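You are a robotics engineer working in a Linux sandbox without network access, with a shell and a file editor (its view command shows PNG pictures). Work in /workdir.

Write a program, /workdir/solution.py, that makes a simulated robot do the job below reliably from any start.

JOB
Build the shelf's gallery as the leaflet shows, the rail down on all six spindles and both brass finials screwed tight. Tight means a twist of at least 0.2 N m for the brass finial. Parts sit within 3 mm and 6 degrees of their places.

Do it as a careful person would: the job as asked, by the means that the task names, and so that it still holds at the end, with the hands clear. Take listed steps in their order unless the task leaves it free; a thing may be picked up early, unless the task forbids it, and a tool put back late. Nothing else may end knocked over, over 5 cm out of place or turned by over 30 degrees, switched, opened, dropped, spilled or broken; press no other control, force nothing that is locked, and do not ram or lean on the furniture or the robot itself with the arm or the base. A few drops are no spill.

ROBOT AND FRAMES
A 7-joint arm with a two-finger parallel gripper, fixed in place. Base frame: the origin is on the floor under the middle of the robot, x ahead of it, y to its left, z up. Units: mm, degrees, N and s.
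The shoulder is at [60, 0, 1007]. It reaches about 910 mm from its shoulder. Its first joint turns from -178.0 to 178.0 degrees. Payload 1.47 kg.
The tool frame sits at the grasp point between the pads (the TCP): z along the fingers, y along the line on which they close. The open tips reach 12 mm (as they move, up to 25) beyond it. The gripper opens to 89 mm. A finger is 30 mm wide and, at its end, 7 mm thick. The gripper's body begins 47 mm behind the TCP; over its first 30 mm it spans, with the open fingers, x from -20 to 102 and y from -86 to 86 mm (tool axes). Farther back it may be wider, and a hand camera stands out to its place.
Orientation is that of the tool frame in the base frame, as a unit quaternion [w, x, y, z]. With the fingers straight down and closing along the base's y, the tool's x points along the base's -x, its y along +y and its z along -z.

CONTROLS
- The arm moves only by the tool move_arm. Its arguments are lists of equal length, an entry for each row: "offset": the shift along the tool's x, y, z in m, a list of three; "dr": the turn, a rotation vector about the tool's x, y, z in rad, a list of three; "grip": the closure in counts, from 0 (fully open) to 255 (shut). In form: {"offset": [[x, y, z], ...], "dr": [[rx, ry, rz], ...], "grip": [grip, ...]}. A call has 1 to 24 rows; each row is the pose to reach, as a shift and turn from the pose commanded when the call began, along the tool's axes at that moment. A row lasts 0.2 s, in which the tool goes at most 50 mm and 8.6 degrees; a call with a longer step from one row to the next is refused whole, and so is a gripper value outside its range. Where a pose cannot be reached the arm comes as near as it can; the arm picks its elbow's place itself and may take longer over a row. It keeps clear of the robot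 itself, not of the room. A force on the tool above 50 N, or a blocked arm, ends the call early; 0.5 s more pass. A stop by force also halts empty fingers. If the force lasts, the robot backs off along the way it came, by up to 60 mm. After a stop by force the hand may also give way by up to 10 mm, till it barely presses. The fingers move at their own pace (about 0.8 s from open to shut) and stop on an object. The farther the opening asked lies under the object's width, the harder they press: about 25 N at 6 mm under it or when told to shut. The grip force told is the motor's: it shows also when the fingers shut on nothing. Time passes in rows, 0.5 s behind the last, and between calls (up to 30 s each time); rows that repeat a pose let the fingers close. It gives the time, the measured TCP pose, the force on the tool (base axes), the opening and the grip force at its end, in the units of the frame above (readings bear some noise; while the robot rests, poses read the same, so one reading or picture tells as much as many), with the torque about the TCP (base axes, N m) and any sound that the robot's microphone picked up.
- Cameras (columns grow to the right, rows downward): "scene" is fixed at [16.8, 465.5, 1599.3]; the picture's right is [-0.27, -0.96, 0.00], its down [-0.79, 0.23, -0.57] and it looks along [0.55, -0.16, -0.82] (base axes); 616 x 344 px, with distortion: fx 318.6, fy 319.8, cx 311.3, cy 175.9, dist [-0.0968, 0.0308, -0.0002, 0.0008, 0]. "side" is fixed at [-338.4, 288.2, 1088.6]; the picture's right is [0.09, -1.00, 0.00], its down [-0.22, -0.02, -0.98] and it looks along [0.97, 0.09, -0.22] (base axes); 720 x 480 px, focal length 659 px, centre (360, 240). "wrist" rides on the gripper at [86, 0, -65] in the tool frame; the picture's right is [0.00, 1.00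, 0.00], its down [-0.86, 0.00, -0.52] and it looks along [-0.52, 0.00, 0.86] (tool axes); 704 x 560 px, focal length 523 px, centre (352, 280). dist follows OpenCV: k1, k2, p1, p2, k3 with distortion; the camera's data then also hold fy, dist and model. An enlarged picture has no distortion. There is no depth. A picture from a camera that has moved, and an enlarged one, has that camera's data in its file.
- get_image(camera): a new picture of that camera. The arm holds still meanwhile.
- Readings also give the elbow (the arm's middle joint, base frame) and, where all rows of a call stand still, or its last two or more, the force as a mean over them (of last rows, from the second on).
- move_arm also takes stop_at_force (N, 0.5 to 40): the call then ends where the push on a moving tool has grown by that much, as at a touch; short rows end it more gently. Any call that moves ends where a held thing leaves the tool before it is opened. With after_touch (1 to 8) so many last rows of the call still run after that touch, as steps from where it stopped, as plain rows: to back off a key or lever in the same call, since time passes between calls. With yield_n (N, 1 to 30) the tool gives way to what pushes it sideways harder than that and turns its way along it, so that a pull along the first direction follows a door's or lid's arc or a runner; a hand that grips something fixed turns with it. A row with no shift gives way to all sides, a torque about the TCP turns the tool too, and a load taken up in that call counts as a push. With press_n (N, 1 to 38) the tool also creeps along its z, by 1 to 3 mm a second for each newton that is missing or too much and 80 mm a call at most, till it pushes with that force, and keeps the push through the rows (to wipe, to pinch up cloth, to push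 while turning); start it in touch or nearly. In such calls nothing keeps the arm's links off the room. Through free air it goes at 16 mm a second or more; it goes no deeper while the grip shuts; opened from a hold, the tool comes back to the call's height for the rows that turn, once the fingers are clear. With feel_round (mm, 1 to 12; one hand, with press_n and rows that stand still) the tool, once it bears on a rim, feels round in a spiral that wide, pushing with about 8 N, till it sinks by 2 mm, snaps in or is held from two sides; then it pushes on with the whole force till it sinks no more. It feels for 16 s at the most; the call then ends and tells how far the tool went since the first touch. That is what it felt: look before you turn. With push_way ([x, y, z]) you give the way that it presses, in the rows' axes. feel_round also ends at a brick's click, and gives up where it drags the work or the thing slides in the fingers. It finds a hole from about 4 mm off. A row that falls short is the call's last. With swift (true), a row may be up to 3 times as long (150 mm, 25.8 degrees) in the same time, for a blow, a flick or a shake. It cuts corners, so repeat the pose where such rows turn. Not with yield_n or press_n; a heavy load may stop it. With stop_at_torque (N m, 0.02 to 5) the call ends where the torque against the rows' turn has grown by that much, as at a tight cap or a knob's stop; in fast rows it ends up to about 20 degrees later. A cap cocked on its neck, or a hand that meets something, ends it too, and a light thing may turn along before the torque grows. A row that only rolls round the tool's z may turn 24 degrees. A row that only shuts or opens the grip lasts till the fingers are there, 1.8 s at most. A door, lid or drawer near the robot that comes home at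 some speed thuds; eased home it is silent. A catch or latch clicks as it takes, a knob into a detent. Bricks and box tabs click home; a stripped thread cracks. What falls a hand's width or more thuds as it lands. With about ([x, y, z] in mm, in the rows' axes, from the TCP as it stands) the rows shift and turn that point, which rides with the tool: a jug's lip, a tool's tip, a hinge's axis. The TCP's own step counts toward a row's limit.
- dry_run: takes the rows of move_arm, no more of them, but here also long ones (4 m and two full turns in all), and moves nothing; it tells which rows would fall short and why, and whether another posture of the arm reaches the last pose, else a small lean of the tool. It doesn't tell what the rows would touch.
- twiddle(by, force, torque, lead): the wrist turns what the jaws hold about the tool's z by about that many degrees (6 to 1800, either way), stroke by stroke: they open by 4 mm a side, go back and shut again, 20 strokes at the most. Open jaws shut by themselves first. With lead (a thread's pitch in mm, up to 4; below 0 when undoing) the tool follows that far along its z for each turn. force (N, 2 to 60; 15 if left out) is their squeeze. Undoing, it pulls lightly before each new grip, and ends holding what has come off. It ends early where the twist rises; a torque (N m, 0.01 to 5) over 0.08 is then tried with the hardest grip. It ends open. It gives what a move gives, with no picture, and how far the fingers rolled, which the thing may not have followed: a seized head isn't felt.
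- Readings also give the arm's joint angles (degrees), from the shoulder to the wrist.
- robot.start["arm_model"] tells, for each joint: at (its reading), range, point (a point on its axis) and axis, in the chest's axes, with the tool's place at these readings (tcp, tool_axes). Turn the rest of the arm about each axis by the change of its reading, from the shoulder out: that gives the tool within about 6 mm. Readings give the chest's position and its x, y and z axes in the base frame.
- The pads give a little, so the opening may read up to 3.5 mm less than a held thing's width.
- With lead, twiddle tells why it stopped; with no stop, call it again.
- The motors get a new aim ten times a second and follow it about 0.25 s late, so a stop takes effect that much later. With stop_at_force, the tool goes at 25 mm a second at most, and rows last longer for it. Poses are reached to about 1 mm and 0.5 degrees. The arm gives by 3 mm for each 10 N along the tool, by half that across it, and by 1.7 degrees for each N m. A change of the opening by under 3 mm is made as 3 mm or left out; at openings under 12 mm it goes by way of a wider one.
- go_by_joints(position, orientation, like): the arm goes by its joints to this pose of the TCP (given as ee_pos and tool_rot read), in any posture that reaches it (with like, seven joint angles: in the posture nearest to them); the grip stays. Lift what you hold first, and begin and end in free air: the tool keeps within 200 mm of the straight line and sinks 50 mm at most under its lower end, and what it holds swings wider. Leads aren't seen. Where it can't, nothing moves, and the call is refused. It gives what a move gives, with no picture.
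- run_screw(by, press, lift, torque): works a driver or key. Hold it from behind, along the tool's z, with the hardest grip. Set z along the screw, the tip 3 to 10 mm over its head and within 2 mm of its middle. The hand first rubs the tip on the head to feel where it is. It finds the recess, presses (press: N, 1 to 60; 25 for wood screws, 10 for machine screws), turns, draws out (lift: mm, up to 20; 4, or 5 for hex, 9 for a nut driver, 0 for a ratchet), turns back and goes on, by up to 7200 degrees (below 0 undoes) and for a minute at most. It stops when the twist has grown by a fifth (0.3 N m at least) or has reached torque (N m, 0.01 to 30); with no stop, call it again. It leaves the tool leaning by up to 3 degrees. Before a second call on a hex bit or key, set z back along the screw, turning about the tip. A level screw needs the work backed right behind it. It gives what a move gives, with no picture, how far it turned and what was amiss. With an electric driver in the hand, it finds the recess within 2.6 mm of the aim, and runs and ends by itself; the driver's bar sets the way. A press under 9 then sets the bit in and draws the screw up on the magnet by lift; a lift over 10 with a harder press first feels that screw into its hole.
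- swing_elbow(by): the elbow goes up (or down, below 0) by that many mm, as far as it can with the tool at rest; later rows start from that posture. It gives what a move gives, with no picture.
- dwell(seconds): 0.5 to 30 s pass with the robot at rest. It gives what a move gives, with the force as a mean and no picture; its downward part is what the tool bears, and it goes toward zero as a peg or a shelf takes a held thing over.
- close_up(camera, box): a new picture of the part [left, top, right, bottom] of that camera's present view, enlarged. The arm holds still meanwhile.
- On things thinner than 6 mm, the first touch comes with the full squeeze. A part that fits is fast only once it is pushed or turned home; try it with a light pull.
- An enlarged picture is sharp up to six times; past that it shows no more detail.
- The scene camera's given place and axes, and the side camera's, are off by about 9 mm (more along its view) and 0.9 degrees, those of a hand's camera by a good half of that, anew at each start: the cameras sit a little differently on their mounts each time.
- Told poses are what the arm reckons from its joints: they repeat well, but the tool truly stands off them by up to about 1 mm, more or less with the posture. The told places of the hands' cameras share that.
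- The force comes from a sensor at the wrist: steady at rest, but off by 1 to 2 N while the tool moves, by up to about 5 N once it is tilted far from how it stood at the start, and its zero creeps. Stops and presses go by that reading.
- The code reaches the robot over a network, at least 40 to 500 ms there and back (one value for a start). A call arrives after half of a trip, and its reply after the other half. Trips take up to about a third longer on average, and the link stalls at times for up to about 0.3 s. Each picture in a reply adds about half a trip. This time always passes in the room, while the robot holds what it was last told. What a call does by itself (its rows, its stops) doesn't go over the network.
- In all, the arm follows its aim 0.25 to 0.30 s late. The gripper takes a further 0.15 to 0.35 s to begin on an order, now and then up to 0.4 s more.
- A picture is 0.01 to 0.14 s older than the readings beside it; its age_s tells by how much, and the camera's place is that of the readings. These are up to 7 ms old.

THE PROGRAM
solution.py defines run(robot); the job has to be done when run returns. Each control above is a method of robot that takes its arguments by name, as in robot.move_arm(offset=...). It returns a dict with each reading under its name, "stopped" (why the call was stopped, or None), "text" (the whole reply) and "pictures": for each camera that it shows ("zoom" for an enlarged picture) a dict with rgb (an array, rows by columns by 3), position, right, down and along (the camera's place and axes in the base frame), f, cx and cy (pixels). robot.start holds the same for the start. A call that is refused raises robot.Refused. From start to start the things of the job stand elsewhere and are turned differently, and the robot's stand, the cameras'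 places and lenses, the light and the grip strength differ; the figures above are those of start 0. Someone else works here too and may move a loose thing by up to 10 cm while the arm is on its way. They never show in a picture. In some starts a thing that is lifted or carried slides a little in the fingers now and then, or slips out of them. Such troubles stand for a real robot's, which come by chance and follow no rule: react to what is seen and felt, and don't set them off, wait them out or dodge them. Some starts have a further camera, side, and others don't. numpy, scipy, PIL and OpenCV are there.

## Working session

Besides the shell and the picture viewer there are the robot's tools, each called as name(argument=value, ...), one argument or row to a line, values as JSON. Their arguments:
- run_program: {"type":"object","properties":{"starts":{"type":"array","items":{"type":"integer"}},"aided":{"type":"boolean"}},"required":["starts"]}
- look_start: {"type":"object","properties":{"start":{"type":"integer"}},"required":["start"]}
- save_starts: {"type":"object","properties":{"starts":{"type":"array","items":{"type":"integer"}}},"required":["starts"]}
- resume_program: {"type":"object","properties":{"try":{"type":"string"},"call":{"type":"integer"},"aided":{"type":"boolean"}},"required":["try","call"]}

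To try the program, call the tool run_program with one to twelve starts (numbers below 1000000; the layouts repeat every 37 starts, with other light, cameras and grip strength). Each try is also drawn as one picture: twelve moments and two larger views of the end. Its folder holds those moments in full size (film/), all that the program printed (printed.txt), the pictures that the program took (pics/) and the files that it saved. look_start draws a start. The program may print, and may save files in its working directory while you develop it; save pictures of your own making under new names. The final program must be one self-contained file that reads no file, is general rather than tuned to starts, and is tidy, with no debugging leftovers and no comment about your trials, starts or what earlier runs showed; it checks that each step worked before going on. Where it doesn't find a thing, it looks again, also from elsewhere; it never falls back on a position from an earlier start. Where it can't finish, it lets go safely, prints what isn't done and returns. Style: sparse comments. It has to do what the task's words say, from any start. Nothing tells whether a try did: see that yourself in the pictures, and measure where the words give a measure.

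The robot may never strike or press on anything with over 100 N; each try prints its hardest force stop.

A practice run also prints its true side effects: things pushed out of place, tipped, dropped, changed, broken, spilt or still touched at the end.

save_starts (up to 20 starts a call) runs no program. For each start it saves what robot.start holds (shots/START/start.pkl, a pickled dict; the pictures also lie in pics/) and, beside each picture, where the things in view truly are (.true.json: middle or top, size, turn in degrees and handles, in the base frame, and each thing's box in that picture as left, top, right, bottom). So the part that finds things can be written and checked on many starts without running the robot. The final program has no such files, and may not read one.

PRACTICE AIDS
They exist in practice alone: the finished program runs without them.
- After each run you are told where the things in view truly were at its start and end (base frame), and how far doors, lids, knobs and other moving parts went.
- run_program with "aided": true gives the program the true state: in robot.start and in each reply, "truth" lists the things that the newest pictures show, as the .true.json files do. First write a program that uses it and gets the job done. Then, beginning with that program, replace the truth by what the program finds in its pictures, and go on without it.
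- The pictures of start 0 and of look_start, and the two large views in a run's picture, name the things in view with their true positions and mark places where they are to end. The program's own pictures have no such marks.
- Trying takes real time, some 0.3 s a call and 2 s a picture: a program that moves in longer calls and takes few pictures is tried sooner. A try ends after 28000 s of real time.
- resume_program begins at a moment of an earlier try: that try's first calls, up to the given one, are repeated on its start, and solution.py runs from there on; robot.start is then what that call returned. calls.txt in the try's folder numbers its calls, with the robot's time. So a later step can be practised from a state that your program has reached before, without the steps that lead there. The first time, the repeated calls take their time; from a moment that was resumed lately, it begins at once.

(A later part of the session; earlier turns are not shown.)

```bash
cd /workdir && cat src/g_scene.py
```

```text
class Scene:
    """Where the things are, kept up to date from wrist pictures, and how far the gallery is built."""

    def __init__(self, arm):
        self.arm, self.space = arm, arm.space
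        self.shelf = self.rail = self.leaflet = self.top = None
        self.parts, self.boards, self.doubts = [], [], []
        self.surveys = 0
        self.seated, self.capped, self.railed = set(), set(), False

    def slot(self, k, height=0):
        return self.shelf @ pose(np.eye(3), SLOTS[k] + height * UP)

    def place_of(self, k):
        """Where the middle of the spindle or post of a slot belongs."""
        return self.slot(k, -ROW[k].foot)

    def rail_place(self):
        return shifted(self.shelf, (RAIL_LEVEL + RAIL[:, 2].max()) * UP)

    def finial_place(self, k):
        return self.slot(k, RAIL_LEVEL + np.ptp(RAIL[:, 2]) - FINIAL.foot)

    def doubted(self, part):
        return any(norm(flat(part.centre - P)) < 30 for P in self.doubts)

    def lacks(self):
        """Whether something that is still needed has not been found."""
        needed = [ROW[k] for k in range(len(ROW)) if k not in self.seated] + [FINIAL] * (2 - len(self.capped))
        found = [part.kind for part in self.parts if not self.doubted(part)]
        return any(found.count(kind) < needed.count(kind) for kind in needed) or (self.rail is None and not self.railed)

    def fixtures(self):
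        """Name, pose and shape of all but the loose turned parts; a shape is a box's corners or a kind."""
        out = [('shelf', self.shelf, SHELF)] + [(('rod', k), self.slot(k), ROD) for k in (0, 7)]
        out += [(('seated', k), self.place_of(k), ROW[k]) for k in self.seated]
        out += [(('finial', k), self.finial_place(k), FINIAL) for k in self.capped]
        if self.railed or self.rail is not None:
            out.append(('rail', self.rail_place() if self.railed else self.rail, RAIL))
        if self.leaflet is not None:
            out += [('leaflet', self.leaflet, LEAFLET), ('sheet', self.leaflet @ SHEET_LEAN, SHEET)]
        for i, (corners, T) in enumerate(self.boards):
            blocks = BARS if corners is RAIL_BOARD else [HOLDER + p for p in HOLDERS]
            out += [(('board', i, j), T, block) for j, block in enumerate([corners] + blocks)]
        return out

    def furnish(self):
        things = self.fixtures() + [(part, part.pose, part.kind) for part in self.parts]
        self.space.solids = {name: Solid(T, shape.points if isinstance(shape, Kind) else shape) for name, T, shape in things}

    def sweep(self, middle, stations):
        """Pictures from high up, wherever the arm can go; a station is a radius and a bearing from middle."""
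        views = []
        for radius, offset in stations:
            P = flat(self.arm.model.shoulder) + radius * heading(middle + offset) + self.space.table * UP
            if self.top is None or within(self.top, P) > -40:
                with suppress(Trouble):
                    self.arm.travel(self.arm.aimed(P, 450, middle + offset, 35 if radius > 600 else 25))
                views.append(self.arm.look())
        return views

    def overview(self, wide=False):
        stations = [(490, d) for d in (-38, -13, 13, 38)] + [(690, d) for d in (46, 23, 0, -23, -46)]
        if wide:
            stations = ([(530, d) for d in (-65, -45, -25, 0, 25, 45, 65)] + [(730, d) for d in (68, 52, 36, 18, -18, -36, -52, -68)]
                        + [(400, d) for d in (-40, 0, 40)])
        aside = (0, 5, -5, 9, -9)[self.surveys % 5]
        self.surveys += 1
        return self.sweep(bearing(self.shelf[:3, 3] - self.arm.model.shoulder) + aside, stations)

    def begin(self):
        """Finds the shelf, learns the camera's mount and the table's height on it, and finds the rest."""
        arm, lens = self.arm, self.arm.lens
        camera = arm.robot.start['pictures']['scene']
        eye, ray = np.array(camera['position']), np.array(camera['along'])
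        middle = bearing(eye + ray * (self.space.table - eye[2]) / ray[2] - arm.model.shoulder)
        arm.rise(320)
        views = []
        for station in [(radius, d) for radius in (530, 690) for d in (10, -10, 30, -30, 50, -50, 75, -75)]:
            views += self.sweep(middle, [station])
            self.shelf, score = find_row(views, self.space.table + SHELF_HEIGHT, (), False)
            if score > 0.8:
                break
        else:
            raise Trouble('the shelf is nowhere to be seen')
        wide = self.overview()
        self.shelf, _ = find_row(wide, self.shelf[2, 3], (), False)
        strip = apply(self.shelf, box(range(-160, 161, 8), (-14, 14), [0]))
        lens.pine = np.median(np.vstack([lookup(v.logs, v.project(strip))[v.sees(strip)] for v in wide]), 0)
        for view in wide:
            view.adopt(lens)
        self.leaflet = find_leaflet(Plan(wide, self.space.table), self.space.table, self.shelf)
        self.furnish()
        close = []
        out = bearing(self.shelf[:3, 1] * np.sign(self.shelf[:3, 1] @ (self.shelf[:3, 3] - arm.model.shoulder)))
        for x, swing, tilt in ((0, -90, 0), (-100, 0, 0), (0, 0, 35), (100, 0, 0), (0, 90, 0)):
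            arm.travel(arm.aimed(self.shelf[:3, 3] + x * heading(out + 90), 270, out + swing, tilt))
            close.append(arm.look())
        mount, row, error = calibrate(close, self.shelf)
        if error > 1.2:
            raise Trouble('the pictures of the shelf do not agree')
        lens.mount = mount
        self.space.table = row[2, 3] - SHELF_HEIGHT
        for view in wide + close:
            view.adopt(lens)
        self.shelf = max((slid(row, [0, 0, 0, deg]) for deg in (0, 180)), key=lambda T: fit_block(close, T, SHELF, 'pine', (2, 1))[1])
        self.top = find_table(Plan(wide, self.space.table), self.space.table)
        self.take_stock(wide)

    def survey(self, wide=False):
        """Looks over the whole table again."""
        views = self.overview(wide)
        if not self.track_shelf(views):
            before = self.shelf
            row, _ = find_row(views, self.space.table + SHELF_HEIGHT, self.seated, self.railed)
            self.shelf, self.space.solids = row if row[:3, 0] @ before[:3, 0] > 0 else slid(row, [0, 0, 0, 180]), {}
            if not self.track_shelf(views):
                self.shelf = before
                self.furnish()
                raise Trouble('the shelf is not to be found')
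        self.audit(views)
        self.take_stock(views)

    def take_stock(self, views):
        table = self.space.table
        plan = Plan(views, table)
        self.leaflet = find_leaflet(plan, table, self.shelf)
        taken = plan.cover(self.shelf, SHELF) | (1 - plan.cover(np.eye(4), np.column_stack([self.top, np.zeros(4)])))
        if self.leaflet is not None:
            taken |= plan.cover(self.leaflet, LEAFLET * [1.3, 2, 1])
        self.rail = None
        if not self.railed:
            rough = max((plan.match(rail_pattern(plan, z), z, range(180)) for z in table + np.array([10, 28, 95])), key=lambda m: m[1])
            rail, share = fit_rail(views, rough[0])
            self.rail = rail if rough[1] > 0.5 and share > 0.5 else None
        self.boards = find_boards(plan, table, taken, 0 * taken if self.rail is None else plan.cover(self.rail, RAIL * [1, 1.3, 1]))
        self.find_loose(views)
        self.boards = [(corners, T if corners is RAIL_BOARD else self.board_way(views, T)) for corners, T in self.boards]
        self.furnish()

    def board_way(self, views, T):
        """A spindle board's pose, turned so that its holders are where spindles stand or holes show."""
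        def signs(T):
            holes = apply(T, HOLDERS)
            standing = sum(any(norm(flat(p.centre - P)) < 8 and p.kind.pegged for p in self.parts) for P in holes)
            dark = [lookup(cv2.dilate(v.spots(v.scale(P)), np.ones((7, 7))), v.project(P)) for v in views for P in holes if v.sees(P)]
            return standing + 3 * np.mean(dark or [0])
        return max((T, slid(T, [0, 0, 0, 180])), key=signs)

    def find_loose(self, views):
        """Renews the loose parts that the pictures cover."""
        known = [(T, shape.rough if isinstance(shape, Kind) else [shape]) for name, T, shape in self.fixtures()
                 if name != 'shelf' and name[0] != 'board']
        found = find_parts(views, known, self.space.table, self.top)

        def same(a, b):
            return norm(a.centre - b.centre) < 18 and a.kind.tint == b.kind.tint

        def covered(part):
            points, itself = apply(part.pose, part.kind.points[::9]), [p for p in self.parts if same(p, part)]
            return sum(v.sees(points).all() and self.space.hidden(v.eye, points, itself).mean() < 0.3 for v in views) >= 2

        def gone(part):
            if any(norm(part.centre - T[:3, 3]) < 10 for T, _ in known) or any(same(part, new) and covered(new) for new in found):
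                return True
            return covered(part) and self.showing(views, part, (2, 1.2), (1, 1, 1, 3, 3)) is None

        kept = [old for old in self.parts if not gone(old)]
        self.parts = kept + [new for new in found if not any(same(old, new) for old in kept) and (covered(new) or len(views) > 4)]
        self.furnish()

    def shelf_contour(self, view, T):
        """The shelf's top with its free holes and rods; once the rail is on, what stands under it as well."""
        free = [SLOTS[k] for k in range(1, 7) if k not in self.seated]
        contour = [(*outline(view, T, [SHELF[1::2]], 5), 'pine'), hole_contour(view, T, free, HOLE_RADIUS)]
        for k in {0, 7} - self.capped:
            foot = RAIL_LEVEL + 13 if self.railed else RAIL_LEVEL if k in self.seated else 0
            points, normals = outline(view, T, [p + SLOTS[k] for p in ROD.pieces], 2)
            contour.append((points[points[:, 2] > foot + 1], normals[points[:, 2] > foot + 1], 'brass'))
        contour = visible(view, T, contour, self.space, ['shelf', ('rod', 0), ('rod', 7)])
        for k, kind in enumerate(ROW if self.railed else ()):
            part = (*outline(view, T, [p + SLOTS[k] - kind.foot * UP for p in kind.rough], 4), kind.tint)
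            contour += visible(view, T, [part], self.space, ['shelf', ('rod', k), ('seated', k)])
        return contour

    def track_shelf(self, views):
        """Refines the shelf's pose; False if it isn't near where it was."""
        start = pose(self.shelf[:3, :3], [*self.shelf[:2, 3], self.space.table + SHELF_HEIGHT])
        best, most = None, 0.3
        for along in (0, 5, -5):
            T, share = fit(lambda x: slid(start, x + [along, 0, 0, 0]), (3, 3, 0.5, 0.7), views, self.shelf_contour, (4, 2, 1, 0.7))
            if share > most:
                best, most = T, share + 0.04
        if best is not None:
            self.shelf = best
            self.furnish()
        return best is not None

    def showing(self, views, part, reaches, spreads, skip=()):
        """A part as its edges and its colour show near its pose, or None."""
        seen, share = fit_part(views, part, reaches, spreads, self.space, skip)
        kind = part.kind
        core = apply(seen.pose, kind.points[np.abs(kind.points[:, 2]) < kind.head][::5] * 0.6)
        colours = [lookup(v.colour(kind.tint), v.project(core))[v.sees(core) & ~self.space.hidden(v.eye, core, [part, *skip])] for v in views]
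        return seen if share > 0.4 and np.mean(np.concatenate(colours + [[0]])) > 0.4 else None

    def standing(self, views, kind, place, skip):
        """How high over a place a part of that kind stands upright, or None."""
        part = self.showing(views, Part(kind, place), (4, 2, 1, 0.6), (1.5, 1.5, 4, 4, 4), skip)
        if part and norm(flat(part.centre - place[:3, 3])) < 5 and angle(part.axis, UP) < 6:
            return part.centre[2] - place[2, 3]

    def is_seated(self, views, k):
        height = self.standing(views, ROW[k], self.place_of(k), [('seated', k), ('rod', k)])
        return height is not None and abs(height) < 4.5

    def finial_height(self, views, k):
        """How far the finial on a rod stands above the rail, or None."""
        height = self.standing(views, FINIAL, shifted(self.finial_place(k), 2 * UP), [('finial', k), ('rod', k), 'rail'])
        return None if height is None else height + 2

    def audit(self, views):
        """Takes from the pictures how far the gallery is built."""
        covered = bool(self.capped)
        if len(self.seated) == len(ROW) and not covered:
            rail, share = fit(lambda x: nudged(self.rail_place(), x), (2, 1, 5, 3, 1.5, 0.3), views,
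                              lambda view, T: visible(view, T, rail_contour(view, T)[:2]), (6, 3, 1.5, 0.7))
            covered = share > 0.5
            self.railed = covered and (apply(rail, RAIL) - apply(self.rail_place(), RAIL))[:, 2].max() < 3
        if not covered:
            self.railed = False
            self.seated = {k for k in range(len(ROW)) if self.is_seated(views, k)}
        self.furnish()
        if self.railed:
            self.capped = {k for k in (0, 7) if self.finial_height(views, k) is not None}
            self.furnish()

    def check_gallery(self):
        """Audits the gallery from close by, and returns the pictures."""
        views = []
        for x in sorted((-115, 115), key=lambda x: norm(apply(self.shelf, [x, 0, 0]) - self.arm.pose[:3, 3])):
            for side in (1, -1) if not views else (-1, 1):
                points = apply(self.shelf, box(x + np.linspace(-75, 75, 4), [0], [45]))
                self.arm.travel(self.arm.viewpoint(points, 280, list(self.space.solids), side=UP + side * self.shelf[:3, 1]))
                views.append(self.arm.look())
        if not self.track_shelf(views):
            raise Trouble('the shelf is not where it was')
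        self.audit(views)
        return views

    def close_views(self, points, distance, skip, count=2):
        views = []
        for _ in range(count):
            self.arm.travel(self.arm.viewpoint(points, distance, skip, [v.eye for v in views]))
            views.append(self.arm.look())
        return views

    def inspect(self, part):
        """The part as it shows from close by, with what stands round it."""
        views = self.close_views(apply(part.pose, part.kind.points[::15]), 220, [part])
        self.find_loose(views)
        near = [p for p in self.parts if p.kind is part.kind and norm(p.centre - part.centre) < 45]
        if not near:
            self.doubts.append(part.centre)
            raise Trouble('the %s is not where it was' % part.kind.name)
        part = min(near, key=lambda p: norm(p.centre - part.centre))
        part.pose = fit_part(views, part, (1.5, 0.8, 0.5), space=self.space)[0].pose
        if angle(part.axis, UP) < 6:
            part.pose = pose(np.eye(3), part.centre)
        self.furnish()
        return part

    def inspect_rail(self):
        """Measures the rail from above and from both sides, and turns its z away from its blind holes."""
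        if self.rail is None:
            raise Trouble('the rail is nowhere to be seen')
        views = []
        near = min((-130, 130), key=lambda x: norm(apply(self.rail, [x, 0, 0]) - self.arm.pose[:3, 3]))
        for x, side in ((near, 0.6), (near, -0.9), (0, 0), (-near, -0.6), (-near, 0.9)):
            points = apply(self.rail, box(x + np.linspace(-60, 60, 7), [0], [0]))
            self.arm.travel(self.arm.viewpoint(points, 260, ['rail'], side=UP + side * np.cross(UP, self.rail[:3, 0])))
            views.append(self.arm.look())
        rail, share = fit_rail(views, self.rail, self.space)
        if share < 0.6 or norm(rail[:3, 3] - self.rail[:3, 3]) > 15:
            raise Trouble('the rail is not where it was')
        darkness = {1: [], -1: []}
        for view in views:
            spots = cv2.dilate(view.spots(view.scale(rail[:3, 3])), np.ones((5, 5)))
            for side in darkness:
                for P in apply(rail, SLOTS[1:-1] + [0, 0, side * 6.5]):
                    if angle(view.eye - P, side * rail[:3, 2]) < 65 and view.sees(P, 8) and not self.space.hidden(view.eye, P[None], ['rail'])[0]:
                        darkness[side].append(lookup(spots, view.project(P)))
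        side = max(darkness, key=lambda s: len(darkness[s]))
        if len(darkness[side]) < 3:
            raise Trouble('the faces of the rail do not show')
        holed = np.median(darkness[side]) > 0.12
        self.rail = nudged(rail, [0, 0, 0, 180]) if holed == (side > 0) else rail
        self.furnish()
```

```bash
cd /workdir && cat src/i_job.py
```

```text
class Hand:
    """Takes, carries and sets down things; a kind of None stands for the rail."""

    def __init__(self, planner):
        self.planner, self.scene, self.arm, self.space = planner, planner.scene, planner.arm, planner.space
        self.kind = self.hold = None
        self.width = Arm.FULL

    def carrying(self, kind, hold):
        self.kind, self.hold = kind, hold
        self.arm.load = None if hold is None else apply(hold, kind.points if kind else box_edges(RAIL, 15))

    def hover(self, grasp):
        self.arm.open_to(grasp.opening)
        self.arm.travel(shifted(grasp.tool, HOVER * way_up(grasp.tool)))
        return self.arm.look()

    def reach_down(self, tool):
        arm, up = self.arm, way_up(tool)
        arm.go(shifted(tool, ((arm.aim[:3, 3] - tool[:3, 3]) @ up) * up))
        if arm.touch(tool):
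            if (arm.aim[:3, 3] - tool[:3, 3]) @ up > 2.5:
                raise Trouble('the fingers met something')
            arm.go(shifted(arm.aim, up))

    def close_on(self, tool, grasp, kind):
        """Comes down to a thing, shuts the fingers, checks that it is between them and lifts it."""
        arm = self.arm
        self.width = grasp.width
        self.planner.failed.append(tool)
        self.reach_down(tool)
        arm.open_to(0)
        if not min(grasp.width, 24) - 6 < arm.opening < grasp.width + 2:
            arm.open_to(max(grasp.opening, arm.opening + 7))
            raise Trouble('the fingers did not close on it')
        self.planner.failed.pop()
        self.carrying(kind, inv(arm.pose) @ tool @ grasp.hold)
        start = arm.aim
        arm.follow([shifted(start, d * UP) for d in (3, 6, 9, 13, 19, 26) + (() if kind else (38, HOVER))])
        self.check_hold()

    def take(self, part, grasp):
        view = self.hover(grasp)
        shift = np.zeros(3)
        if view.sees(apply(part.pose, part.kind.points)).mean() > 0.5:
            seen, share = fit_part([view], part, (2.5, 1.2, 0.6), (1, 1, 1, 2, 2), self.space)
            shift = seen.centre - part.centre
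            if share < 0.4 or norm(shift) > 3.5:
                raise Trouble('the %s has moved' % part.kind.name)
        self.close_on(shifted(grasp.tool, shift), grasp, part.kind)
        self.scene.parts.remove(part)
        self.scene.furnish()

    def take_rail(self, grasp):
        scene = self.scene
        seen, share = fit(lambda x: nudged(scene.rail, x), (0.01, 1, 0.3, 0.3, 0.1, 0.3), [self.hover(grasp)],
                          lambda view, T: visible(view, T, rail_contour(view, T), self.space, ['rail']), (2.5, 1.2, 0.6))
        if share < 0.4 or gap(seen, scene.rail)[0] > 3.5:
            raise Trouble('the rail has moved')
        self.close_on(seen @ inv(scene.rail) @ grasp.tool, grasp, None)
        scene.rail = None
        scene.furnish()

    def holds(self):
        return self.hold is not None and self.arm.opening > min(self.width, 24) - 8

    def check_hold(self):
        if not self.holds():
            raise Trouble('it slipped out of the fingers')

    def let_go(self, rise=HOVER):
        arm = self.arm
        arm.open_to(max(self.width, arm.opening - 7) + 7)
        self.carrying(None, None)
        arm.line(shifted(arm.aim, rise * way_up(arm.aim)), 15)

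    def measure_hold(self, view):
        """Finds how the thing sits in the fingers; returns whether it has slid."""
        self.check_hold()
        hold, share = fit_held(view, self.kind, self.hold) if self.kind else fit_held_rail(view, self.hold)
        if share < 0.4:
            raise Trouble('it does not show in the fingers')
        slide, twist = gap(self.hold, hold)
        self.carrying(self.kind, hold)
        return slide > 4 or twist > 6

    def carry(self, targets, rise):
        """Brings what is held over the best of the targets, and returns that one."""
        _, target = self.planner.setting(self.hold, targets, self.width, (), rise, self.kind is not None)
        if target is None:
            raise Trouble('no way to set it down')
        hover = shifted(target @ inv(self.hold), rise * UP)
        if self.kind is None and self.space.load_clearance(apply(hover, self.arm.load)) < 14:
            hover = shifted(hover, max(0, self.scene.shelf[2, 3] + ROD.head + 15 - target[2, 3] - rise) * UP)
        self.planner.failed.append(hover)
        self.arm.travel(hover)
        self.check_hold()
        self.planner.failed.pop()
        return target

    def line_up(self, place, rise):
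        """Holds the thing over its place on the shelf, and returns the tool's pose that puts it there."""
        arm, scene = self.arm, self.scene
        for _ in range(4):
            targets = [(0, place)] if self.kind else self.planner.either_end([(0, place)], arm.aim @ self.hold)
            target = self.carry(targets, rise)
            view, before = arm.look(), scene.shelf
            astray = self.measure_hold(view)
            if not scene.track_shelf([view]):
                hover = arm.aim
                if not scene.track_shelf(scene.close_views(place[None, :3, 3], 260, list(self.space.solids))):
                    raise Trouble('the shelf is not where it was')
                arm.travel(hover)
            place, target = (scene.shelf @ inv(before) @ T for T in (place, target))
            if not astray:
                return target @ inv(self.hold)
        raise Trouble('it keeps sliding in the fingers')

    def height_over(self, tool):
        return self.arm.pose[2, 3] - tool[2, 3]

    def move_to_height(self, tool, height, force, gently=9):
        """Goes straight up or down to that height over a pose; returns whether it met something."""
        met = self.arm.touch(shifted(self.arm.aim, (tool[2, 3] + height - self.arm.aim[2, 3]) * UP), force, gently)
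        self.check_hold()
        return met

    def land(self, targets, measure=True):
        """Lowers what is held onto the best of the targets, till it touches."""
        arm = self.arm
        target = self.carry(targets, 30)
        if measure and self.measure_hold(arm.look()):
            target = self.carry(targets, 30)
        tool = target @ inv(self.hold)
        arm.go(shifted(tool, 28 * UP))
        self.move_to_height(tool, -8, 2.5, 13)
        return self.height_over(tool)

    def set_down(self, targets, measure=True):
        self.land(targets, measure)
        part = Part(self.kind, self.arm.pose @ self.hold)
        self.let_go()
        self.scene.parts.append(part)
        self.scene.furnish()
        return part

    def lay_rail(self, targets):
        """Sets the rail down; if it leans, the upper fingertip tips it over from just under its ridge."""
        arm = self.arm
        self.land(targets)
        if angle(arm.aim[:3, 2], -UP) > 20:
            ridge = apply(arm.aim @ self.hold, RAIL[:4] * [0, 1, 1])[:, 2].max()
            arm.open_to(arm.opening + 3.2)
            self.carrying(None, None)
            tip = apply(arm.aim, box([0], (-arm.opening / 2, arm.opening / 2), [tip_reach(arm.opening)]))[:, 2].max()
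            back = way_up(arm.aim)
            arm.line(shifted(arm.aim, max(0, ridge - 2.8 - tip) / back[2] * back), 3)
            arm.line(shifted(arm.aim, 11 * unit(flat(back))), 1.5, stop_at_force=6)
        self.let_go()

    def put_away(self):
        """Sets down whatever is held, just as it is held, and takes the hand clear."""
        arm = self.arm
        if self.holds():
            arm.line(shifted(arm.aim, max(1, self.space.table + 110 - arm.lowest(arm.aim)) * UP), 5, stop_at_force=4)
            if 'force' not in arm.stopped:
                T = arm.aim @ self.hold
                foot = (arm.load @ arm.aim[2, :3]).min() + arm.aim[2, 3] - T[2, 3]
                try:
                    spots = [(cost, pose(T[:3, :3], P - foot * UP)) for cost, P in self.planner.spots(T[:3, 3])]
                    self.land(spots if self.kind else self.planner.beds(T), False)
                except Trouble:
                    if self.holds():
                        arm.line(shifted(arm.aim, (self.space.table - 5 - arm.lowest(arm.aim)) * UP), 3, stop_at_force=2.5)
        if arm.counts == arm.counts_for(0):
            arm.open_to(max(self.width, arm.opening) + 7)
        self.carrying(None, None)
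        if arm.lowest(arm.aim) < self.space.table + 130:
            arm.line(shifted(arm.aim, HOVER * way_up(arm.aim)), 5, stop_at_force=8)


class Job:
    """The steps of the leaflet, each checked, and tried again after a fresh look if it fails."""
    TIGHT, PATIENCE = 0.3, 20

    def __init__(self, robot):
        self.space = Space(740)
        self.arm = Arm(robot, self.space)
        self.scene = Scene(self.arm)
        self.planner = Planner(self.scene)
        self.hand = Hand(self.planner)
        self.rail_ready = False
        self.tight, self.tried = set(), []

    def tries(self, part):
        return sum(norm(part.centre - P) < 20 for P in self.tried)

    def choose(self, kinds):
        """The loose part to do next; last come those that gave trouble, and those at the table's edge, which may be marks on the floor."""
        parts = [part for part in self.scene.parts if part.kind in kinds]
        if not parts:
            raise Trouble('a %s is missing' % kinds[0].name)
        part = min(parts, key=lambda p: (self.tries(p), p.kind is POST,
                                         norm(p.centre - self.arm.pose[:3, 3]) - 20 * min(within(self.scene.top, p.centre), 50)))
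        self.tried.append(part.centre)
        return part

    def nearest(self, slots, part):
        return min(slots, key=lambda k: norm(self.scene.slot(k)[:3, 3] - part.centre))

    def restage(self, part, step):
        """Sets a part down where it is easier to take: on its foot if that can be done, or else lying."""
        kind = part.kind
        spots = self.planner.spots(part.centre, [part], on_shelf=self.scene.railed or kind is not FINIAL)
        cost, grasp, targets = math.inf, None, []
        if not kind.pegged:
            targets = [(cost + abs(tilt) / 2, resting(kind, tilt, P)) for cost, P in spots for tilt in (0, 10, -10)]
            cost, grasp = self.planner.grasp(part, targets, SLIGHT_PITCHES)
        if cost > 125 + 40 * step:
            lying = [(cost, resting(kind, tilt, P)) for cost, P in spots[:2] for tilt in (76, -76, 104, -104)]
            _, other = self.planner.grasp(part, lying, PITCHES, skews=(0, 30, -30, 50, -50, 90))
            if other:
                grasp, targets = other, lying
        if grasp is None:
            raise Trouble('no way to take the %s' % kind.name)
        self.hand.take(part, grasp)
        return self.hand.set_down(targets, grasp.width == 2 * kind.radius)

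    def perched(self):
        """A part that lies on the brink of a board, so that a jolt would send it toward the table's edge."""
        for part in self.scene.parts:
            brinks = [(corners.max(0) - np.abs(apply(inv(T), part.centre)))[:2].min() for corners, T in self.scene.boards]
            lying = abs(part.axis[2]) < 0.5 and part.centre[2] > self.space.table + 15
            if lying and any(abs(d) < 9 for d in brinks) and within(self.scene.top, part.centre) < 170 and not self.tries(part):
                return part

    def fetch(self, part, place, rise, pitches, pads=PADS):
        """Takes a part in a grasp that can bring it to its place."""
        for step in range(5):
            part = self.scene.inspect(part)
            _, grasp = self.planner.grasp(part, [(0, place)], pitches, rise, pads=pads)
            if grasp:
                return self.hand.take(part, grasp)
            part = self.restage(part, step)
        raise Trouble('the %s cannot be taken the right way' % part.kind.name)

    def seat_next(self):
        """Puts a spindle in its hole or a post on its rod."""
        arm, scene, hand = self.arm, self.scene, self.hand
        free = [k for k in range(len(ROW)) if k not in scene.seated]
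        part = self.choose([ROW[k] for k in free])
        k = self.nearest([k for k in free if ROW[k] is part.kind], part)
        entry = ROD.head if part.kind is POST else PEGS[-1][0] - part.kind.head
        self.fetch(part, scene.place_of(k), entry + 25, SLIGHT_PITCHES)
        for attempt in range(4):
            tool = hand.line_up(scene.place_of(k), entry + 22)
            arm.go(shifted(tool, (entry + 20) * UP))
            if hand.move_to_height(tool, entry - 5, 3) or attempt:
                arm.press(**({'feel_round': 4} if attempt else {}))
            if hand.height_over(tool) < entry - 4:
                hand.move_to_height(tool, -6, 5)
            if hand.height_over(tool) < 2:
                break
            hand.move_to_height(tool, entry + 22, 15, 2)
        else:
            raise Trouble('the %s does not go in' % part.kind.name)
        hand.let_go(75)
        scene.seated.add(k)
        scene.furnish()
        points = apply(scene.place_of(k), part.kind.points[::15])
        if not scene.is_seated([arm.look()], k) and not scene.is_seated(scene.close_views(points, 220, [('seated', k)]), k):
            raise Trouble('the %s does not stand in its place' % part.kind.name)

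    def handle_rail(self):
        """Gets the rail to lie ready and, once the row stands, puts it on."""
        scene, planner = self.scene, self.planner
        if len(scene.seated) == len(ROW):
            scene.check_gallery()
            if len(scene.seated) < len(ROW) or scene.railed:
                return scene.survey()
        scene.inspect_rail()
        _, grasp = planner.rail_grasp(planner.either_end([(0, scene.rail_place())], scene.rail))
        self.rail_ready = grasp is not None
        if grasp is None:
            beds = planner.beds(scene.rail)
            _, grasp = planner.rail_grasp(beds, rough=True)
            if grasp is None:
                self.rail_ready = True
                raise Trouble('no way to take the rail')
            self.hand.take_rail(grasp)
            self.hand.lay_rail(beds)
            scene.survey()
        elif len(scene.seated) == len(ROW):
            self.hand.take_rail(grasp)
            self.mount_rail()

    def mount_rail(self):
        """Lowers the rail over the rods, which it hides; each miss tells which end is off and narrows the search."""
        arm, scene, hand = self.arm, self.scene, self.hand
        entry = ROD.head - RAIL_LEVEL
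        place, search = hand.line_up(scene.rail_place(), entry + 15) @ hand.hold, RodSearch()
        for _ in range(14):
            tool = slid(place, search.guess()) @ inv(hand.hold)
            arm.go(shifted(tool, (entry + 12) * UP))
            torque = arm.torque
            blocked = hand.move_to_height(tool, entry - 5, 4)
            rail = inv(place) @ arm.pose @ hand.hold
            if not blocked and abs((arm.torque - torque) @ place[:3, 1]) <= 0.12:
                hand.move_to_height(tool, -3, 8, 14)
            if hand.height_over(tool) < 2:
                break
            tipping = (arm.torque - torque) @ place[:3, 1]
            search.learn(rail, [blocked or tipping > 0.12, blocked or tipping < -0.12])
            hand.move_to_height(tool, entry + 15, 15, 2)
            if hand.measure_hold(arm.look()):
                place = hand.line_up(scene.rail_place(), entry + 15) @ hand.hold
        else:
            raise Trouble('the rail does not go down')
        hand.let_go()
        scene.railed = True
        scene.furnish()
        scene.check_gallery()
        if not scene.railed:
            raise Trouble('the rail is not down')

    def cap_next(self):
        """Sets a finial on a rod so that its thread catches, and screws it down."""
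        arm, scene, hand = self.arm, self.scene, self.hand
        part = self.choose([FINIAL])
        k = self.nearest({0, 7} - scene.capped, part)
        entry = ROD.head - RAIL_LEVEL - np.ptp(RAIL[:, 2])
        self.fetch(part, scene.finial_place(k), HOVER, [0], PADS[:2])
        for attempt in range(5):
            tool = hand.line_up(scene.finial_place(k), entry + 22)
            arm.go(shifted(tool, (entry + 20) * UP))
            hand.move_to_height(tool, 2, 3, 12)
            arm.press(**({'feel_round': 3} if attempt % 2 else {}))
            if hand.move_to_height(tool, entry + 22, 2.5, 30) and hand.height_over(tool) < entry:
                break
        else:
            raise Trouble('the finial does not catch its thread')
        hand.carrying(None, None)
        scene.capped.add(k)
        scene.furnish()
        self.screw(k)

    def resume_screwing(self, k):
        scene, hand, width = self.scene, self.hand, 2 * FINIAL.radius
        views = scene.check_gallery()
        if k in scene.capped:
            hold, place = holding(FINIAL, 0), shifted(scene.finial_place(k), scene.finial_height(views, k) * UP)
            _, target = self.planner.setting(hold, [(0, place)], width + 7, [('finial', k)])
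            if target is None:
                raise Trouble('no way to reach the finial')
            hand.hover(Grasp(target @ inv(hold), width + 14, hold, width))
            hand.width = width
            hand.reach_down(target @ inv(hold))
            self.screw(k)

    def screw(self, k):
        arm, scene = self.arm, self.scene
        for _ in range(6):
            arm.twiddle(1080, force=15, torque=self.TIGHT, lead=1)
            if arm.stopped:
                break
        slipped = re.search(r'at about ([\d.]+) N m', arm.stopped)
        twist = float(slipped[1]) if slipped else self.TIGHT * ('torque asked' in arm.stopped)
        self.hand.let_go()
        views = scene.close_views(apply(scene.finial_place(k), FINIAL.points[::15]), 200, [('finial', k), ('rod', k)])
        scene.track_shelf(views)
        height = scene.finial_height(views, k)
        if twist < 0.23 or height is None or height > 1.5:
            raise Trouble('the finial is not tight')
        self.tight.add(k)

    def undone(self):
        scene = self.scene
        return ([ROW[k].name + ' %d is not in its place' % (k + 1) for k in range(len(ROW)) if k not in scene.seated]
                + ['the rail is not down'] * (not scene.railed)
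                + ['finial %d is not tight' % (i + 1) for i, k in enumerate((0, 7)) if k not in self.tight & scene.capped])

    def step(self):
        scene = self.scene
        if not scene.railed and (not self.rail_ready or len(scene.seated) == len(ROW)):
            self.handle_rail()
        elif part := self.perched():
            self.tried.append(part.centre)
            self.restage(scene.inspect(part), 0)
        elif not scene.railed:
            self.seat_next()
        elif scene.capped - self.tight:
            self.resume_screwing(min(scene.capped - self.tight))
        else:
            self.cap_next()

    def run(self):
        scene, troubles, stale = self.scene, 0, False
        for _ in range(80):
            try:
                if stale:
                    self.hand.put_away()
                if scene.top is None:
                    scene.begin()
                elif stale:
                    scene.survey()
                if (stale or not scene.seated) and scene.lacks():
                    scene.survey(wide=True)
                stale = False
                self.tight &= scene.capped
                if not self.undone():
                    break
                self.step()
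            except (Trouble, self.arm.robot.Refused) as trouble:
                print('looking again:', trouble)
                troubles, stale = troubles + 1, True
                if troubles > self.PATIENCE:
                    break
        try:
            self.hand.put_away()
            self.arm.rise(250)
        except (Trouble, self.arm.robot.Refused) as trouble:
            print('could not draw back:', trouble)
        print('not done: ' + '; '.join(self.undone()) if self.undone() else 'the gallery is built')


def run(robot):
    Job(robot).run()
```

```bash
cd /workdir && cat src/e_arm.py src/d_space.py src/c_kinds.py
```

```text
class Trouble(Exception):
    """A step didn't work; the caller looks again and retries."""


def downward(p, camera_bearing, tilt=0):
    """A tool pose with the fingers down and the camera toward a bearing; tilt raises the camera's side."""
    x = heading(camera_bearing)
    return pose(np.column_stack([x, np.cross(x, UP), -UP]) @ turn([0, 1, 0], tilt), p)


class Arm:
    FULL = 88.8

    def __init__(self, robot, space):
        self.robot, self.space = robot, space
        self.model = Kinematics(robot.start)
        self.lens = Lens()
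        self.load = None
        self.read(robot.start)
        self.aim = self.pose.copy()
        self.counts = self.counts_for(self.opening)

    def read(self, reply):
        w, x, y, z = reply['tool_rot']
        self.pose = pose(Rotation.from_quat([x, y, z, w]).as_matrix(), reply['ee_pos'])
        self.q = np.array(reply['joint angles'], float)
        self.opening = float(reply['width'])
        self.force, self.torque = np.array(reply['wrist_force']), np.array(reply['ft_torque'])
        self.stopped = reply.get('stopped') or ''
        self.text = reply['text']

    def counts_for(self, opening):
        return int(np.clip(round((self.FULL - opening) / 0.3483), 0, 255))

    def look(self):
        return View(self.robot.get_image(camera='wrist')['pictures']['wrist'], self.lens, self.opening, self.load)

    def rows(self, poses, counts=None, **options):
        """Runs through the poses; returns whether the call ran to its end."""
        counts = counts or [self.counts] * len(poses)
        steps = [inv(self.aim) @ T for T in poses]
        self.read(self.robot.move_arm(offset=[(D[:3, 3] / 1000).tolist() for D in steps],
                                      dr=[rotvec(D[:3, :3]).tolist() for D in steps], grip=counts, **options))
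        self.counts = counts[-1]
        miss, twist = gap(self.pose, poses[-1])
        short = max(gap(self.aim, poses[-1])) > 0.01 and (miss > 2.5 + 0.35 * norm(self.force) or twist > 2 + 2 * norm(self.torque))
        if 'press_n' in options or 'yield_n' in options:
            self.settle()
        elif self.stopped or short:
            path = [self.aim] + list(poses)
            path = [blend(A, B, t) for A, B in zip(path, path[1:]) for t in np.linspace(0, 1, 21)]
            self.settle()
            nearest = min(path, key=lambda T: np.dot(gap(T, self.aim), (1, 1)))
            if np.dot(gap(nearest, self.aim), (1, 1)) < 2.5:
                self.aim = nearest
            self.stopped = self.stopped or 'fell short' * (miss > 6 or twist > 4)
        else:
            self.aim = poses[-1].copy()
        return not self.stopped

    def settle(self):
        """Takes the commanded pose from the readings, allowing for how far the arm gives."""
        z = self.pose[:3, 2]
        push = self.force if norm(self.force) > 3 else np.zeros(3)
        self.aim = shifted(self.pose, -0.15 * (push + (push @ z) * z))

    def line(self, T, step=25, **options):
        distance, twist = gap(self.aim, T)
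        n = max(1, math.ceil(distance / step), math.ceil(twist / 7))
        return self.follow([blend(self.aim, T, (i + 1) / n) for i in range(n)], **options)

    def follow(self, poses, **options):
        return all(self.rows(poses[i:i + 24], **options) for i in range(0, len(poses), 24))

    def touch(self, T, force=4.0, gently=10):
        """Goes toward T, slowly over the last millimetres; returns whether it met something on the way."""
        distance, twist = gap(self.aim, T)
        gently = min(gently, distance)
        left = np.concatenate([np.linspace(distance, gently, math.ceil((distance - gently) / 5) + 1)[1:],
                               np.linspace(gently, 0, max(math.ceil(gently / 1.5), math.ceil(twist / 7)) + 1)[1:]])
        if self.follow([blend(T, self.aim, d / max(distance, 1e-6)) for d in left], stop_at_force=force):
            return False
        if 'force' not in self.stopped:
            raise Trouble('the arm was stopped: ' + self.stopped)
        return True

    def go(self, T, step=25):
        if not self.line(T, step):
            raise Trouble('the arm was stopped: ' + self.stopped)

    def press(self, **options):
        """Pushes down lightly and gives way sideways, so that a chamfer can guide what is held."""
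        self.rows([self.aim] * 10, press_n=6, push_way=(-self.aim[2, :3]).tolist(), **(options or {'yield_n': 1}))

    def twiddle(self, by, **options):
        self.read(self.robot.twiddle(by=by, **options))
        self.settle()
        self.counts = self.counts_for(self.opening)

    def open_to(self, opening):
        if self.counts != self.counts_for(opening):
            self.rows([self.aim] * 2, [self.counts_for(opening)] * 2)

    def strain(self, q):
        """How awkward postures are."""
        q = np.atleast_2d(q)
        over = np.maximum(np.abs(q - [0, 20, 0, 95, 0, 55, 0]) - [95, 60, 40, 55, 70, 65, 125], 0)
        return 0.3 * np.abs(q[:, 2]) + 0.1 * np.abs(q[:, 4]) + over @ [4, 1, 1, 3, 1, 1.5, 1.5]

    def posture(self, T, near=None, fine=False):
        """The best posture for a pose and its cost, or None."""
        Q = self.model.postures(T, np.arange(-172, 173, 1.0 if fine else 4.0))
        Q = Q[(Q[:, 3] > 30) & (np.abs(Q[:, 2]) < 110) & (np.abs(Q[:, 4]) < 120) & (Q[:, 5] > -50)]
        if not len(Q):
            return None, math.inf
        cost = self.strain(Q)
        rank = cost if near is None else 0.3 * cost + np.abs(Q - near).sum(1)
        return Q[np.argmin(rank)], cost[np.argmin(rank)]

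    def reachable(self, poses):
        """The cost of passing through the poses in one posture."""
        q, worst = self.posture(poses[0])
        for T in poses[1:]:
            if q is None:
                break
            last, (q, cost) = q, self.posture(T, q)
            worst = math.inf if q is None or np.abs(q - last).max() > 50 else max(worst, cost)
        return worst

    def lowest(self, T, opening=None):
        """The height of the hand's lowest point: with the given opening, or as it is and with its load."""
        points = hand_corners(opening or self.opening)
        if opening is None and self.load is not None:
            points = np.vstack([points, self.load])
        return (points @ T[2, :3]).min() + T[2, 3]

    def raised(self, q, height):
        T = self.model.frames(q)[0, -1]
        rise = height - self.lowest(T)
        if rise < 5:
            return q
        for back in (0, 30, 70, 130):
            up, _ = self.posture(shifted(T, rise * UP - back * unit(flat(T[:3, 3] - self.model.shoulder))), q, True)
            if up is not None:
                return up
        return q

    def room(self, a, b, margin, goal):
        """Whether the straight way in joint angles from a to b stays clear; less is asked near where the arm is, and near its goal."""
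        distance, twist = gap(*self.model.frames(np.array([a, b]))[:, -1])
        n = int(distance / 15 + twist / (3 if self.load is not None else 7) + np.abs(a - b).max() / 10) + 2
        ends = [(T, self.space.hand_clearance(T, self.opening, load=self.load)) for T in self.model.frames(np.array([self.q, goal]))[:, -1]]
        for F in self.model.frames(np.linspace(a, b, n)):
            need = min([margin] + [clear - 2 + 0.2 * sum(gap(T, F[-1])) for T, clear in ends])
            if self.space.hand_clearance(F[-1], self.opening, load=self.load) < need or self.space.arm_clearance(F) < 0:
                return False
        return True

    def route(self, goal):
        ends = self.model.frames(np.array([self.q, goal]))[:, -1]
        distance, twist = gap(*ends)
        if distance < 70 and np.abs(goal - self.q).max() < 50 and self.room(self.q, goal, 12, goal):
            return [goal]
        heights = (115, 150, 200, 290) if self.load is None else (28, 40, 55, 70, 85, 100, 120, 150, 200, 290)
        stages = {}
        # The lowest way that is clear; a degree of lift at the shoulder raises its middle by about 15 mm.
        for height, lift in sorted(box(heights, (0, 3, 7, 15, 30), [0])[:, :2].tolist(), key=lambda o: o[0] + 16 * o[1]):
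            if height not in stages:
                a, b = (self.raised(q, self.space.table + height) for q in (self.q, goal))
                stages[height] = [a, b] if self.room(self.q, a, 3, goal) and self.room(b, goal, 3, goal) else []
            way = stages[height]
            if way and lift:
                way = [way[0], np.mean(way, 0) - [0, lift, 0, 0, 0, lift, 0], way[1]]
            if way and all(self.room(a, b, 12, goal) for a, b in zip(way, way[1:])):
                return way + [goal]
        raise Trouble('no clear way for the arm')

    def by_joints(self, q, T=None):
        """Goes straight in joint angles to a posture; returns False if the robot declines."""
        T = self.model.frames(q)[0, -1] if T is None else T
        x, y, z, w = Rotation.from_matrix(T[:3, :3]).as_quat()
        try:
            self.read(self.robot.go_by_joints(position=T[:3, 3].tolist(), orientation=[w, x, y, z], like=q.tolist()))
        except self.robot.Refused:
            return False
        self.aim = T.copy()
        if self.stopped or gap(self.pose, T)[0] > 4:
            reason = self.stopped or 'fell short'
            self.read(self.robot.dwell(seconds=0.5))
            self.settle()
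            raise Trouble('the arm was stopped: ' + reason)
        return True

    def leg(self, a, b, T=None):
        """Goes from posture a to b; where the joints can't, the tool takes the same way by rows."""
        if np.abs(self.q - a).max() < 10 or self.room(self.q, b, 12, b):
            if self.by_joints(b, T) or self.by_joints((self.q + b) / 2) and self.by_joints(b, T):
                return
            a = self.q
        way = list(self.model.frames(np.linspace(a, b, int(np.abs(b - a).max() / 20) + 2))[1:, -1])
        for P in way if T is None else way[:-1] + [T]:
            self.go(P)

    def rise(self, height):
        self.leg(self.q, self.raised(self.q, self.space.table + height))

    def travel(self, T):
        """Goes to a pose through free air, over the things on the table."""
        goal, _ = self.posture(T, fine=True)
        if goal is None:
            raise Trouble('out of reach')
        last = self.q
        for q in self.route(goal)[:-1]:
            if np.abs(q - last).max() > 1 and np.abs(q - goal).max() > 1e-6:
                self.leg(last, q)
                last = q
        self.leg(last, goal, T)

    def aimed(self, P, distance, camera_bearing, tilt):
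        """The tool pose from which the camera has P in the middle of its picture."""
        T = downward(np.zeros(3), camera_bearing, tilt)
        return shifted(T, P - apply(T @ CAMERA @ self.lens.mount, [0, -0.06 * distance, distance]))

    def viewpoint(self, points, distance, skip=(), apart=(), side=None):
        """A pose to see the points from: at an angle to the eyes in apart, or as near to a given side as may be."""
        P = points.mean(0)
        options = []
        for swing in range(-180, 180, 20):
            for tilt in (-20, -5, 10, 25, 40, 55, 65):
                for far in (distance, distance * 1.35):
                    T = self.aimed(P, far, bearing(self.aim[:3, 0]) + swing, tilt)
                    eye = apply(T, CAMERA[:3, 3])
                    cost = abs(angle(eye - P, UP) - 30) if side is None else 2 * angle(eye - P, side)
                    cost += 0.1 * abs(swing) + (far - distance) / 4 + sum(3 * max(0, 38 - angle(eye - P, e - P)) for e in apart)
                    options.append((cost, T, eye))
        best, least = None, math.inf
        for cost, T, eye in sorted(options, key=lambda o: o[0]):
            if cost >= least:
                break
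            cost += 0.5 * self.posture(T)[1]
            if cost < least and self.space.hand_clearance(T, self.opening, load=self.load) > 20:
                cost += 150 * self.space.hidden(eye, points, skip).mean()
                if cost < least:
                    best, least = T, cost
        if best is None:
            raise Trouble('no place to look from')
        return best


def hand_boxes(opening):
    """The hand as boxes in tool axes, one side of its mirror plane: lows and highs."""
    y, z = opening / 2, tip_reach(opening)
    boxes = np.array([
        (-15.2, y, z - 42, 15.2, y + 7, z), (-8.5, y, z - 42, 8.5, y + 14, z - 7),
        (-16, y, z - 72, 16, y + 21, z - 38), (-13, y, z - 90, 13, y + 37, z - 51), (-10, y, z - 100, 10, y + 54, z - 62),
        (-29, -55, -80, 29, 55, -45), (-36, -56, -115, 36, 56, -80), (-44, -54, -190, 44, 54, -115),
        (-64, -22, -133, -30, 22, -82), (70, -25, -111, 119, 25, -59), (30, -13, -145, 92, 13, -88)])
    return boxes[:, :3], boxes[:, 3:]


@lru_cache(64)
def hand_corners(opening):
    low, high = hand_boxes(opening)
    corners = np.concatenate([np.where(k, high, low) for k in box((0, 1), (0, 1), (0, 1))])
    return np.vstack([corners, corners * [1, -1, 1]])


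def box_distance(points, low, high):
    d = np.maximum(low - points, points - high)
    return np.linalg.norm(np.maximum(d, 0), axis=-1) + np.minimum(d.max(-1), 0)


def box_edges(corners, step):
    low, high = corners.min(0), corners.max(0)
    spans = [np.linspace(a, b, int((b - a) / step) + 2) for a, b in zip(low, high)]
    return np.vstack([box(*[spans[k] if k == axis else (low[k], high[k]) for k in range(3)]) for axis in range(3)])


class Solid:
    """An obstacle: a box, given by its corners, or else points on its outside."""

    def __init__(self, T, points):
        self.bounds = (points.min(0), points.max(0)) if len(points) == 8 else None
        self.points = apply(T, box_edges(points, 5) if self.bounds else points)
        self.back = inv(T)
        self.middle = (self.points.min(0) + self.points.max(0)) / 2
        self.radius = np.linalg.norm(self.points - self.middle, axis=1).max()

    def distance(self, points):
        if self.bounds:
            return box_distance(apply(self.back, points), *self.bounds)
        return cdist(points, self.points).min(1)


class Space:
    """The table's height and the things on it, for keeping the arm clear."""

    def __init__(self, table):
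        self.table = table
        self.solids = {}

    def near(self, P, reach, skip=()):
        return [s for name, s in self.solids.items() if name not in skip and norm(s.middle - P) < s.radius + reach]

    def hand_clearance(self, T, opening, skip=(), load=None):
        low, high = hand_boxes(opening)
        corners = apply(T, hand_corners(opening))
        least = corners[:, 2].min() - self.table
        solids = self.near(apply(T, [0, 0, -60]), 190, skip)
        if solids and least > -1:
            points = apply(inv(T), np.vstack([s.points for s in solids]))
            points[:, 1] = np.abs(points[:, 1])
            points = points[np.all((points > low.min(0) - 30) & (points < high.max(0) + 30), 1)]
            least = min([least, box_distance(points[:, None], low, high).min(initial=30)]
                        + [s.distance(corners).min() for s in solids if s.bounds])
        if load is not None:
            # A long thing may tilt in the fingers.
            least = min(least, self.load_clearance(apply(T, load), skip, 0.12 * np.abs(load[:, 0])))
        return least

    def load_clearance(self, points, skip=(), slack=0):
        middle = points.mean(0)
        solids = self.near(middle, np.linalg.norm(points - middle, axis=1).max() + 50, skip)
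        return min((d - slack).min() for d in [points[:, 2] - self.table] + [s.distance(points) for s in solids])

    def arm_clearance(self, frames):
        elbow, wrist, flange = frames[3, :3, 3], frames[5, :3, 3], apply(frames[6], [0, 0, -200])
        bend = wrist - 180 * frames[4, :3, 2]
        points = np.vstack([np.linspace(elbow, bend, 3), np.linspace(bend, wrist, 4), np.linspace(wrist, flange, 3)])
        boxes = [s for s in self.near(wrist, 400) if s.bounds]
        return min([points[:, 2].min() - self.table - 45] + [s.distance(points).min() for s in boxes]) - 62

    def hidden(self, eye, points, skip=()):
        """Which of the points lie behind another thing, seen from eye."""
        out = np.zeros(len(points), bool)
        rays = unit(points - eye)
        far = np.linalg.norm(points - eye, axis=1)
        for s in self.near(points.mean(0), 200, skip):
            if not s.bounds:
                along = rays @ (s.points - eye).T
                off = np.sum((s.points - eye) ** 2, 1) - along ** 2
                out |= np.any((off < 9) & (along < far[:, None] - 3), 1)
            else:
                o, d = apply(s.back, eye), rays @ s.back[:3, :3].T + 1e-9
                a, b = (s.bounds[0] - o) / d, (s.bounds[1] - o) / d
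                enter, leave = np.minimum(a, b).max(1), np.maximum(a, b).min(1)
                out |= (leave - enter > 2) & (enter < far - 4)
        return out


class Kind:
    """A turned part: its colour, its painted profile as (z, radius), and the tilts in which it lies at rest."""

    def __init__(self, name, tint, profile, tilts, pegs=()):
        self.name, self.tint, self.profile, self.tilts = name, tint, profile, tilts
        self.pieces, self.rough = lathe(profile), lathe(profile, 16)
        self.foot, self.head = profile[0][0], profile[-1][0]
        self.radius = max(r for _, r in profile)
        self.pegged = bool(pegs)
        self.reversible = profile[0][1] == profile[-1][1]
        whole = [(-z, r) for z, r in pegs[::-1]] + list(profile) + list(pegs)
        self.whole = np.array(whole).T
        heights = np.union1d(self.whole[0], np.arange(whole[0][0], whole[-1][0], 4.0))
        self.points = np.vstack([ring(np.interp(z, *self.whole), z, 14) for z in heights])
        slopes = np.degrees(np.arctan2(*np.diff(profile, axis=0).T[::-1]))
        bends = np.abs(np.diff(np.concatenate([[90], slopes, [-90]])))
        self.rings = np.vstack([ring(r, z, int(4 * r)) for (z, r), bend in zip(profile, bends) if bend > 38])

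    def resting_height(self, tilt):
        return -min(z * math.cos(math.radians(tilt)) - r * math.sin(math.radians(tilt)) for z, r in self.profile)

    def contour(self, view, T):
        return [(*outline(view, T, self.pieces, max(1.0, 2.5 / view.scale(T[:3, 3]))), self.tint)]

    def creases(self, view, T):
        """The sharp rings, which show in any light."""
        rays = unit(apply(inv(T), view.eye) - self.rings)
        probes = self.rings[:, None] + rays[:, None] * np.geomspace(0.6, 40, 16)[:, None]
        buried = np.linalg.norm(probes[..., :2], axis=2) < np.interp(probes[..., 2], *self.whole, 0, 0) - 0.05
        points = self.rings[~buried.any(1) & view.inside(view.project(apply(T, self.rings)), 4)]
        along = view.project(apply(T, points + 0.01 * np.cross(UP, points))) - view.project(apply(T, points))
        return [(points, unit(along)[:, ::-1] * [1, -1], None)]


SPINDLE = mirrored([(5.1, 7.95), (14.6, 4.65), (18.05, 6.55), (21.7, 4.3), (23.5, 7.5), (28.5, 7.5)])
PEGS = [(28.6, 3), (34, 3), (36.5, 1.5)]
WHITE = Kind('white spindle', 'white', SPINDLE, (90,), PEGS)
GREEN = Kind('green spindle', 'green', SPINDLE, (90,), PEGS)
POST = Kind('post', 'green', mirrored([(5.4, 11.5), (9.55, 8.6), (13.5, 10.55), (17.5, 8.55), (20.55, 12), (28.5, 12)]), (90,))
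FINIAL = Kind('finial', 'brass', [(-18.65, 9), (-16.7, 9), (-13.7, 5.9), (-8.4, 7.8), (-4.85, 12.4), (4.7, 12.3), (12.35, 1.9)], (76, 92, 143))

# The shelf's frame lies on its top, in the middle of the row, with y toward its free side.
ROW = [POST, WHITE, GREEN, WHITE, WHITE, GREEN, WHITE, POST]
SLOTS = box((np.arange(8) - 3.5) * 52, [0], [0])
SHELF_HEIGHT, BOARD_HEIGHT, HOLE_RADIUS, RAIL_LEVEL = 22, 9, 3.3, 57
SHELF = box((-210, 210), (-25, 95), (-SHELF_HEIGHT, 0))
ROD = Kind('rod', 'brass', [(0, 3), (78.9, 3), (80, 1.9)], ())
RAIL = box((-200, 200), (-11, 11), (-6.5, 6.5))
SPINDLE_BOARD = box((-75, 75), (-100, 100), (-BOARD_HEIGHT, 0))
HOLDERS = np.array([[-35, -55, 10], [35, -55, 10], [-35, 5, 10]])
HOLDER = box((-15, 15), (-15, 15), (-10, 0))
RAIL_BOARD = box((-150, 150), (-35, 35), (-BOARD_HEIGHT, 0))
BARS = [box((x - 3, x + 3), (-25, 25), (0, 8)) for x in (-105, 105)]
# The leaflet's frame lies on the table, in the middle of its front edge; the sheet leans back.
LEAFLET = box((-210, 210), (0, 193), (0, 3))
SHEET = box((-213, 213), (-6, 3), (0, 300))
SHEET_LEAN = pose(turn([1, 0, 0], -28), [0, 0, 0])
```

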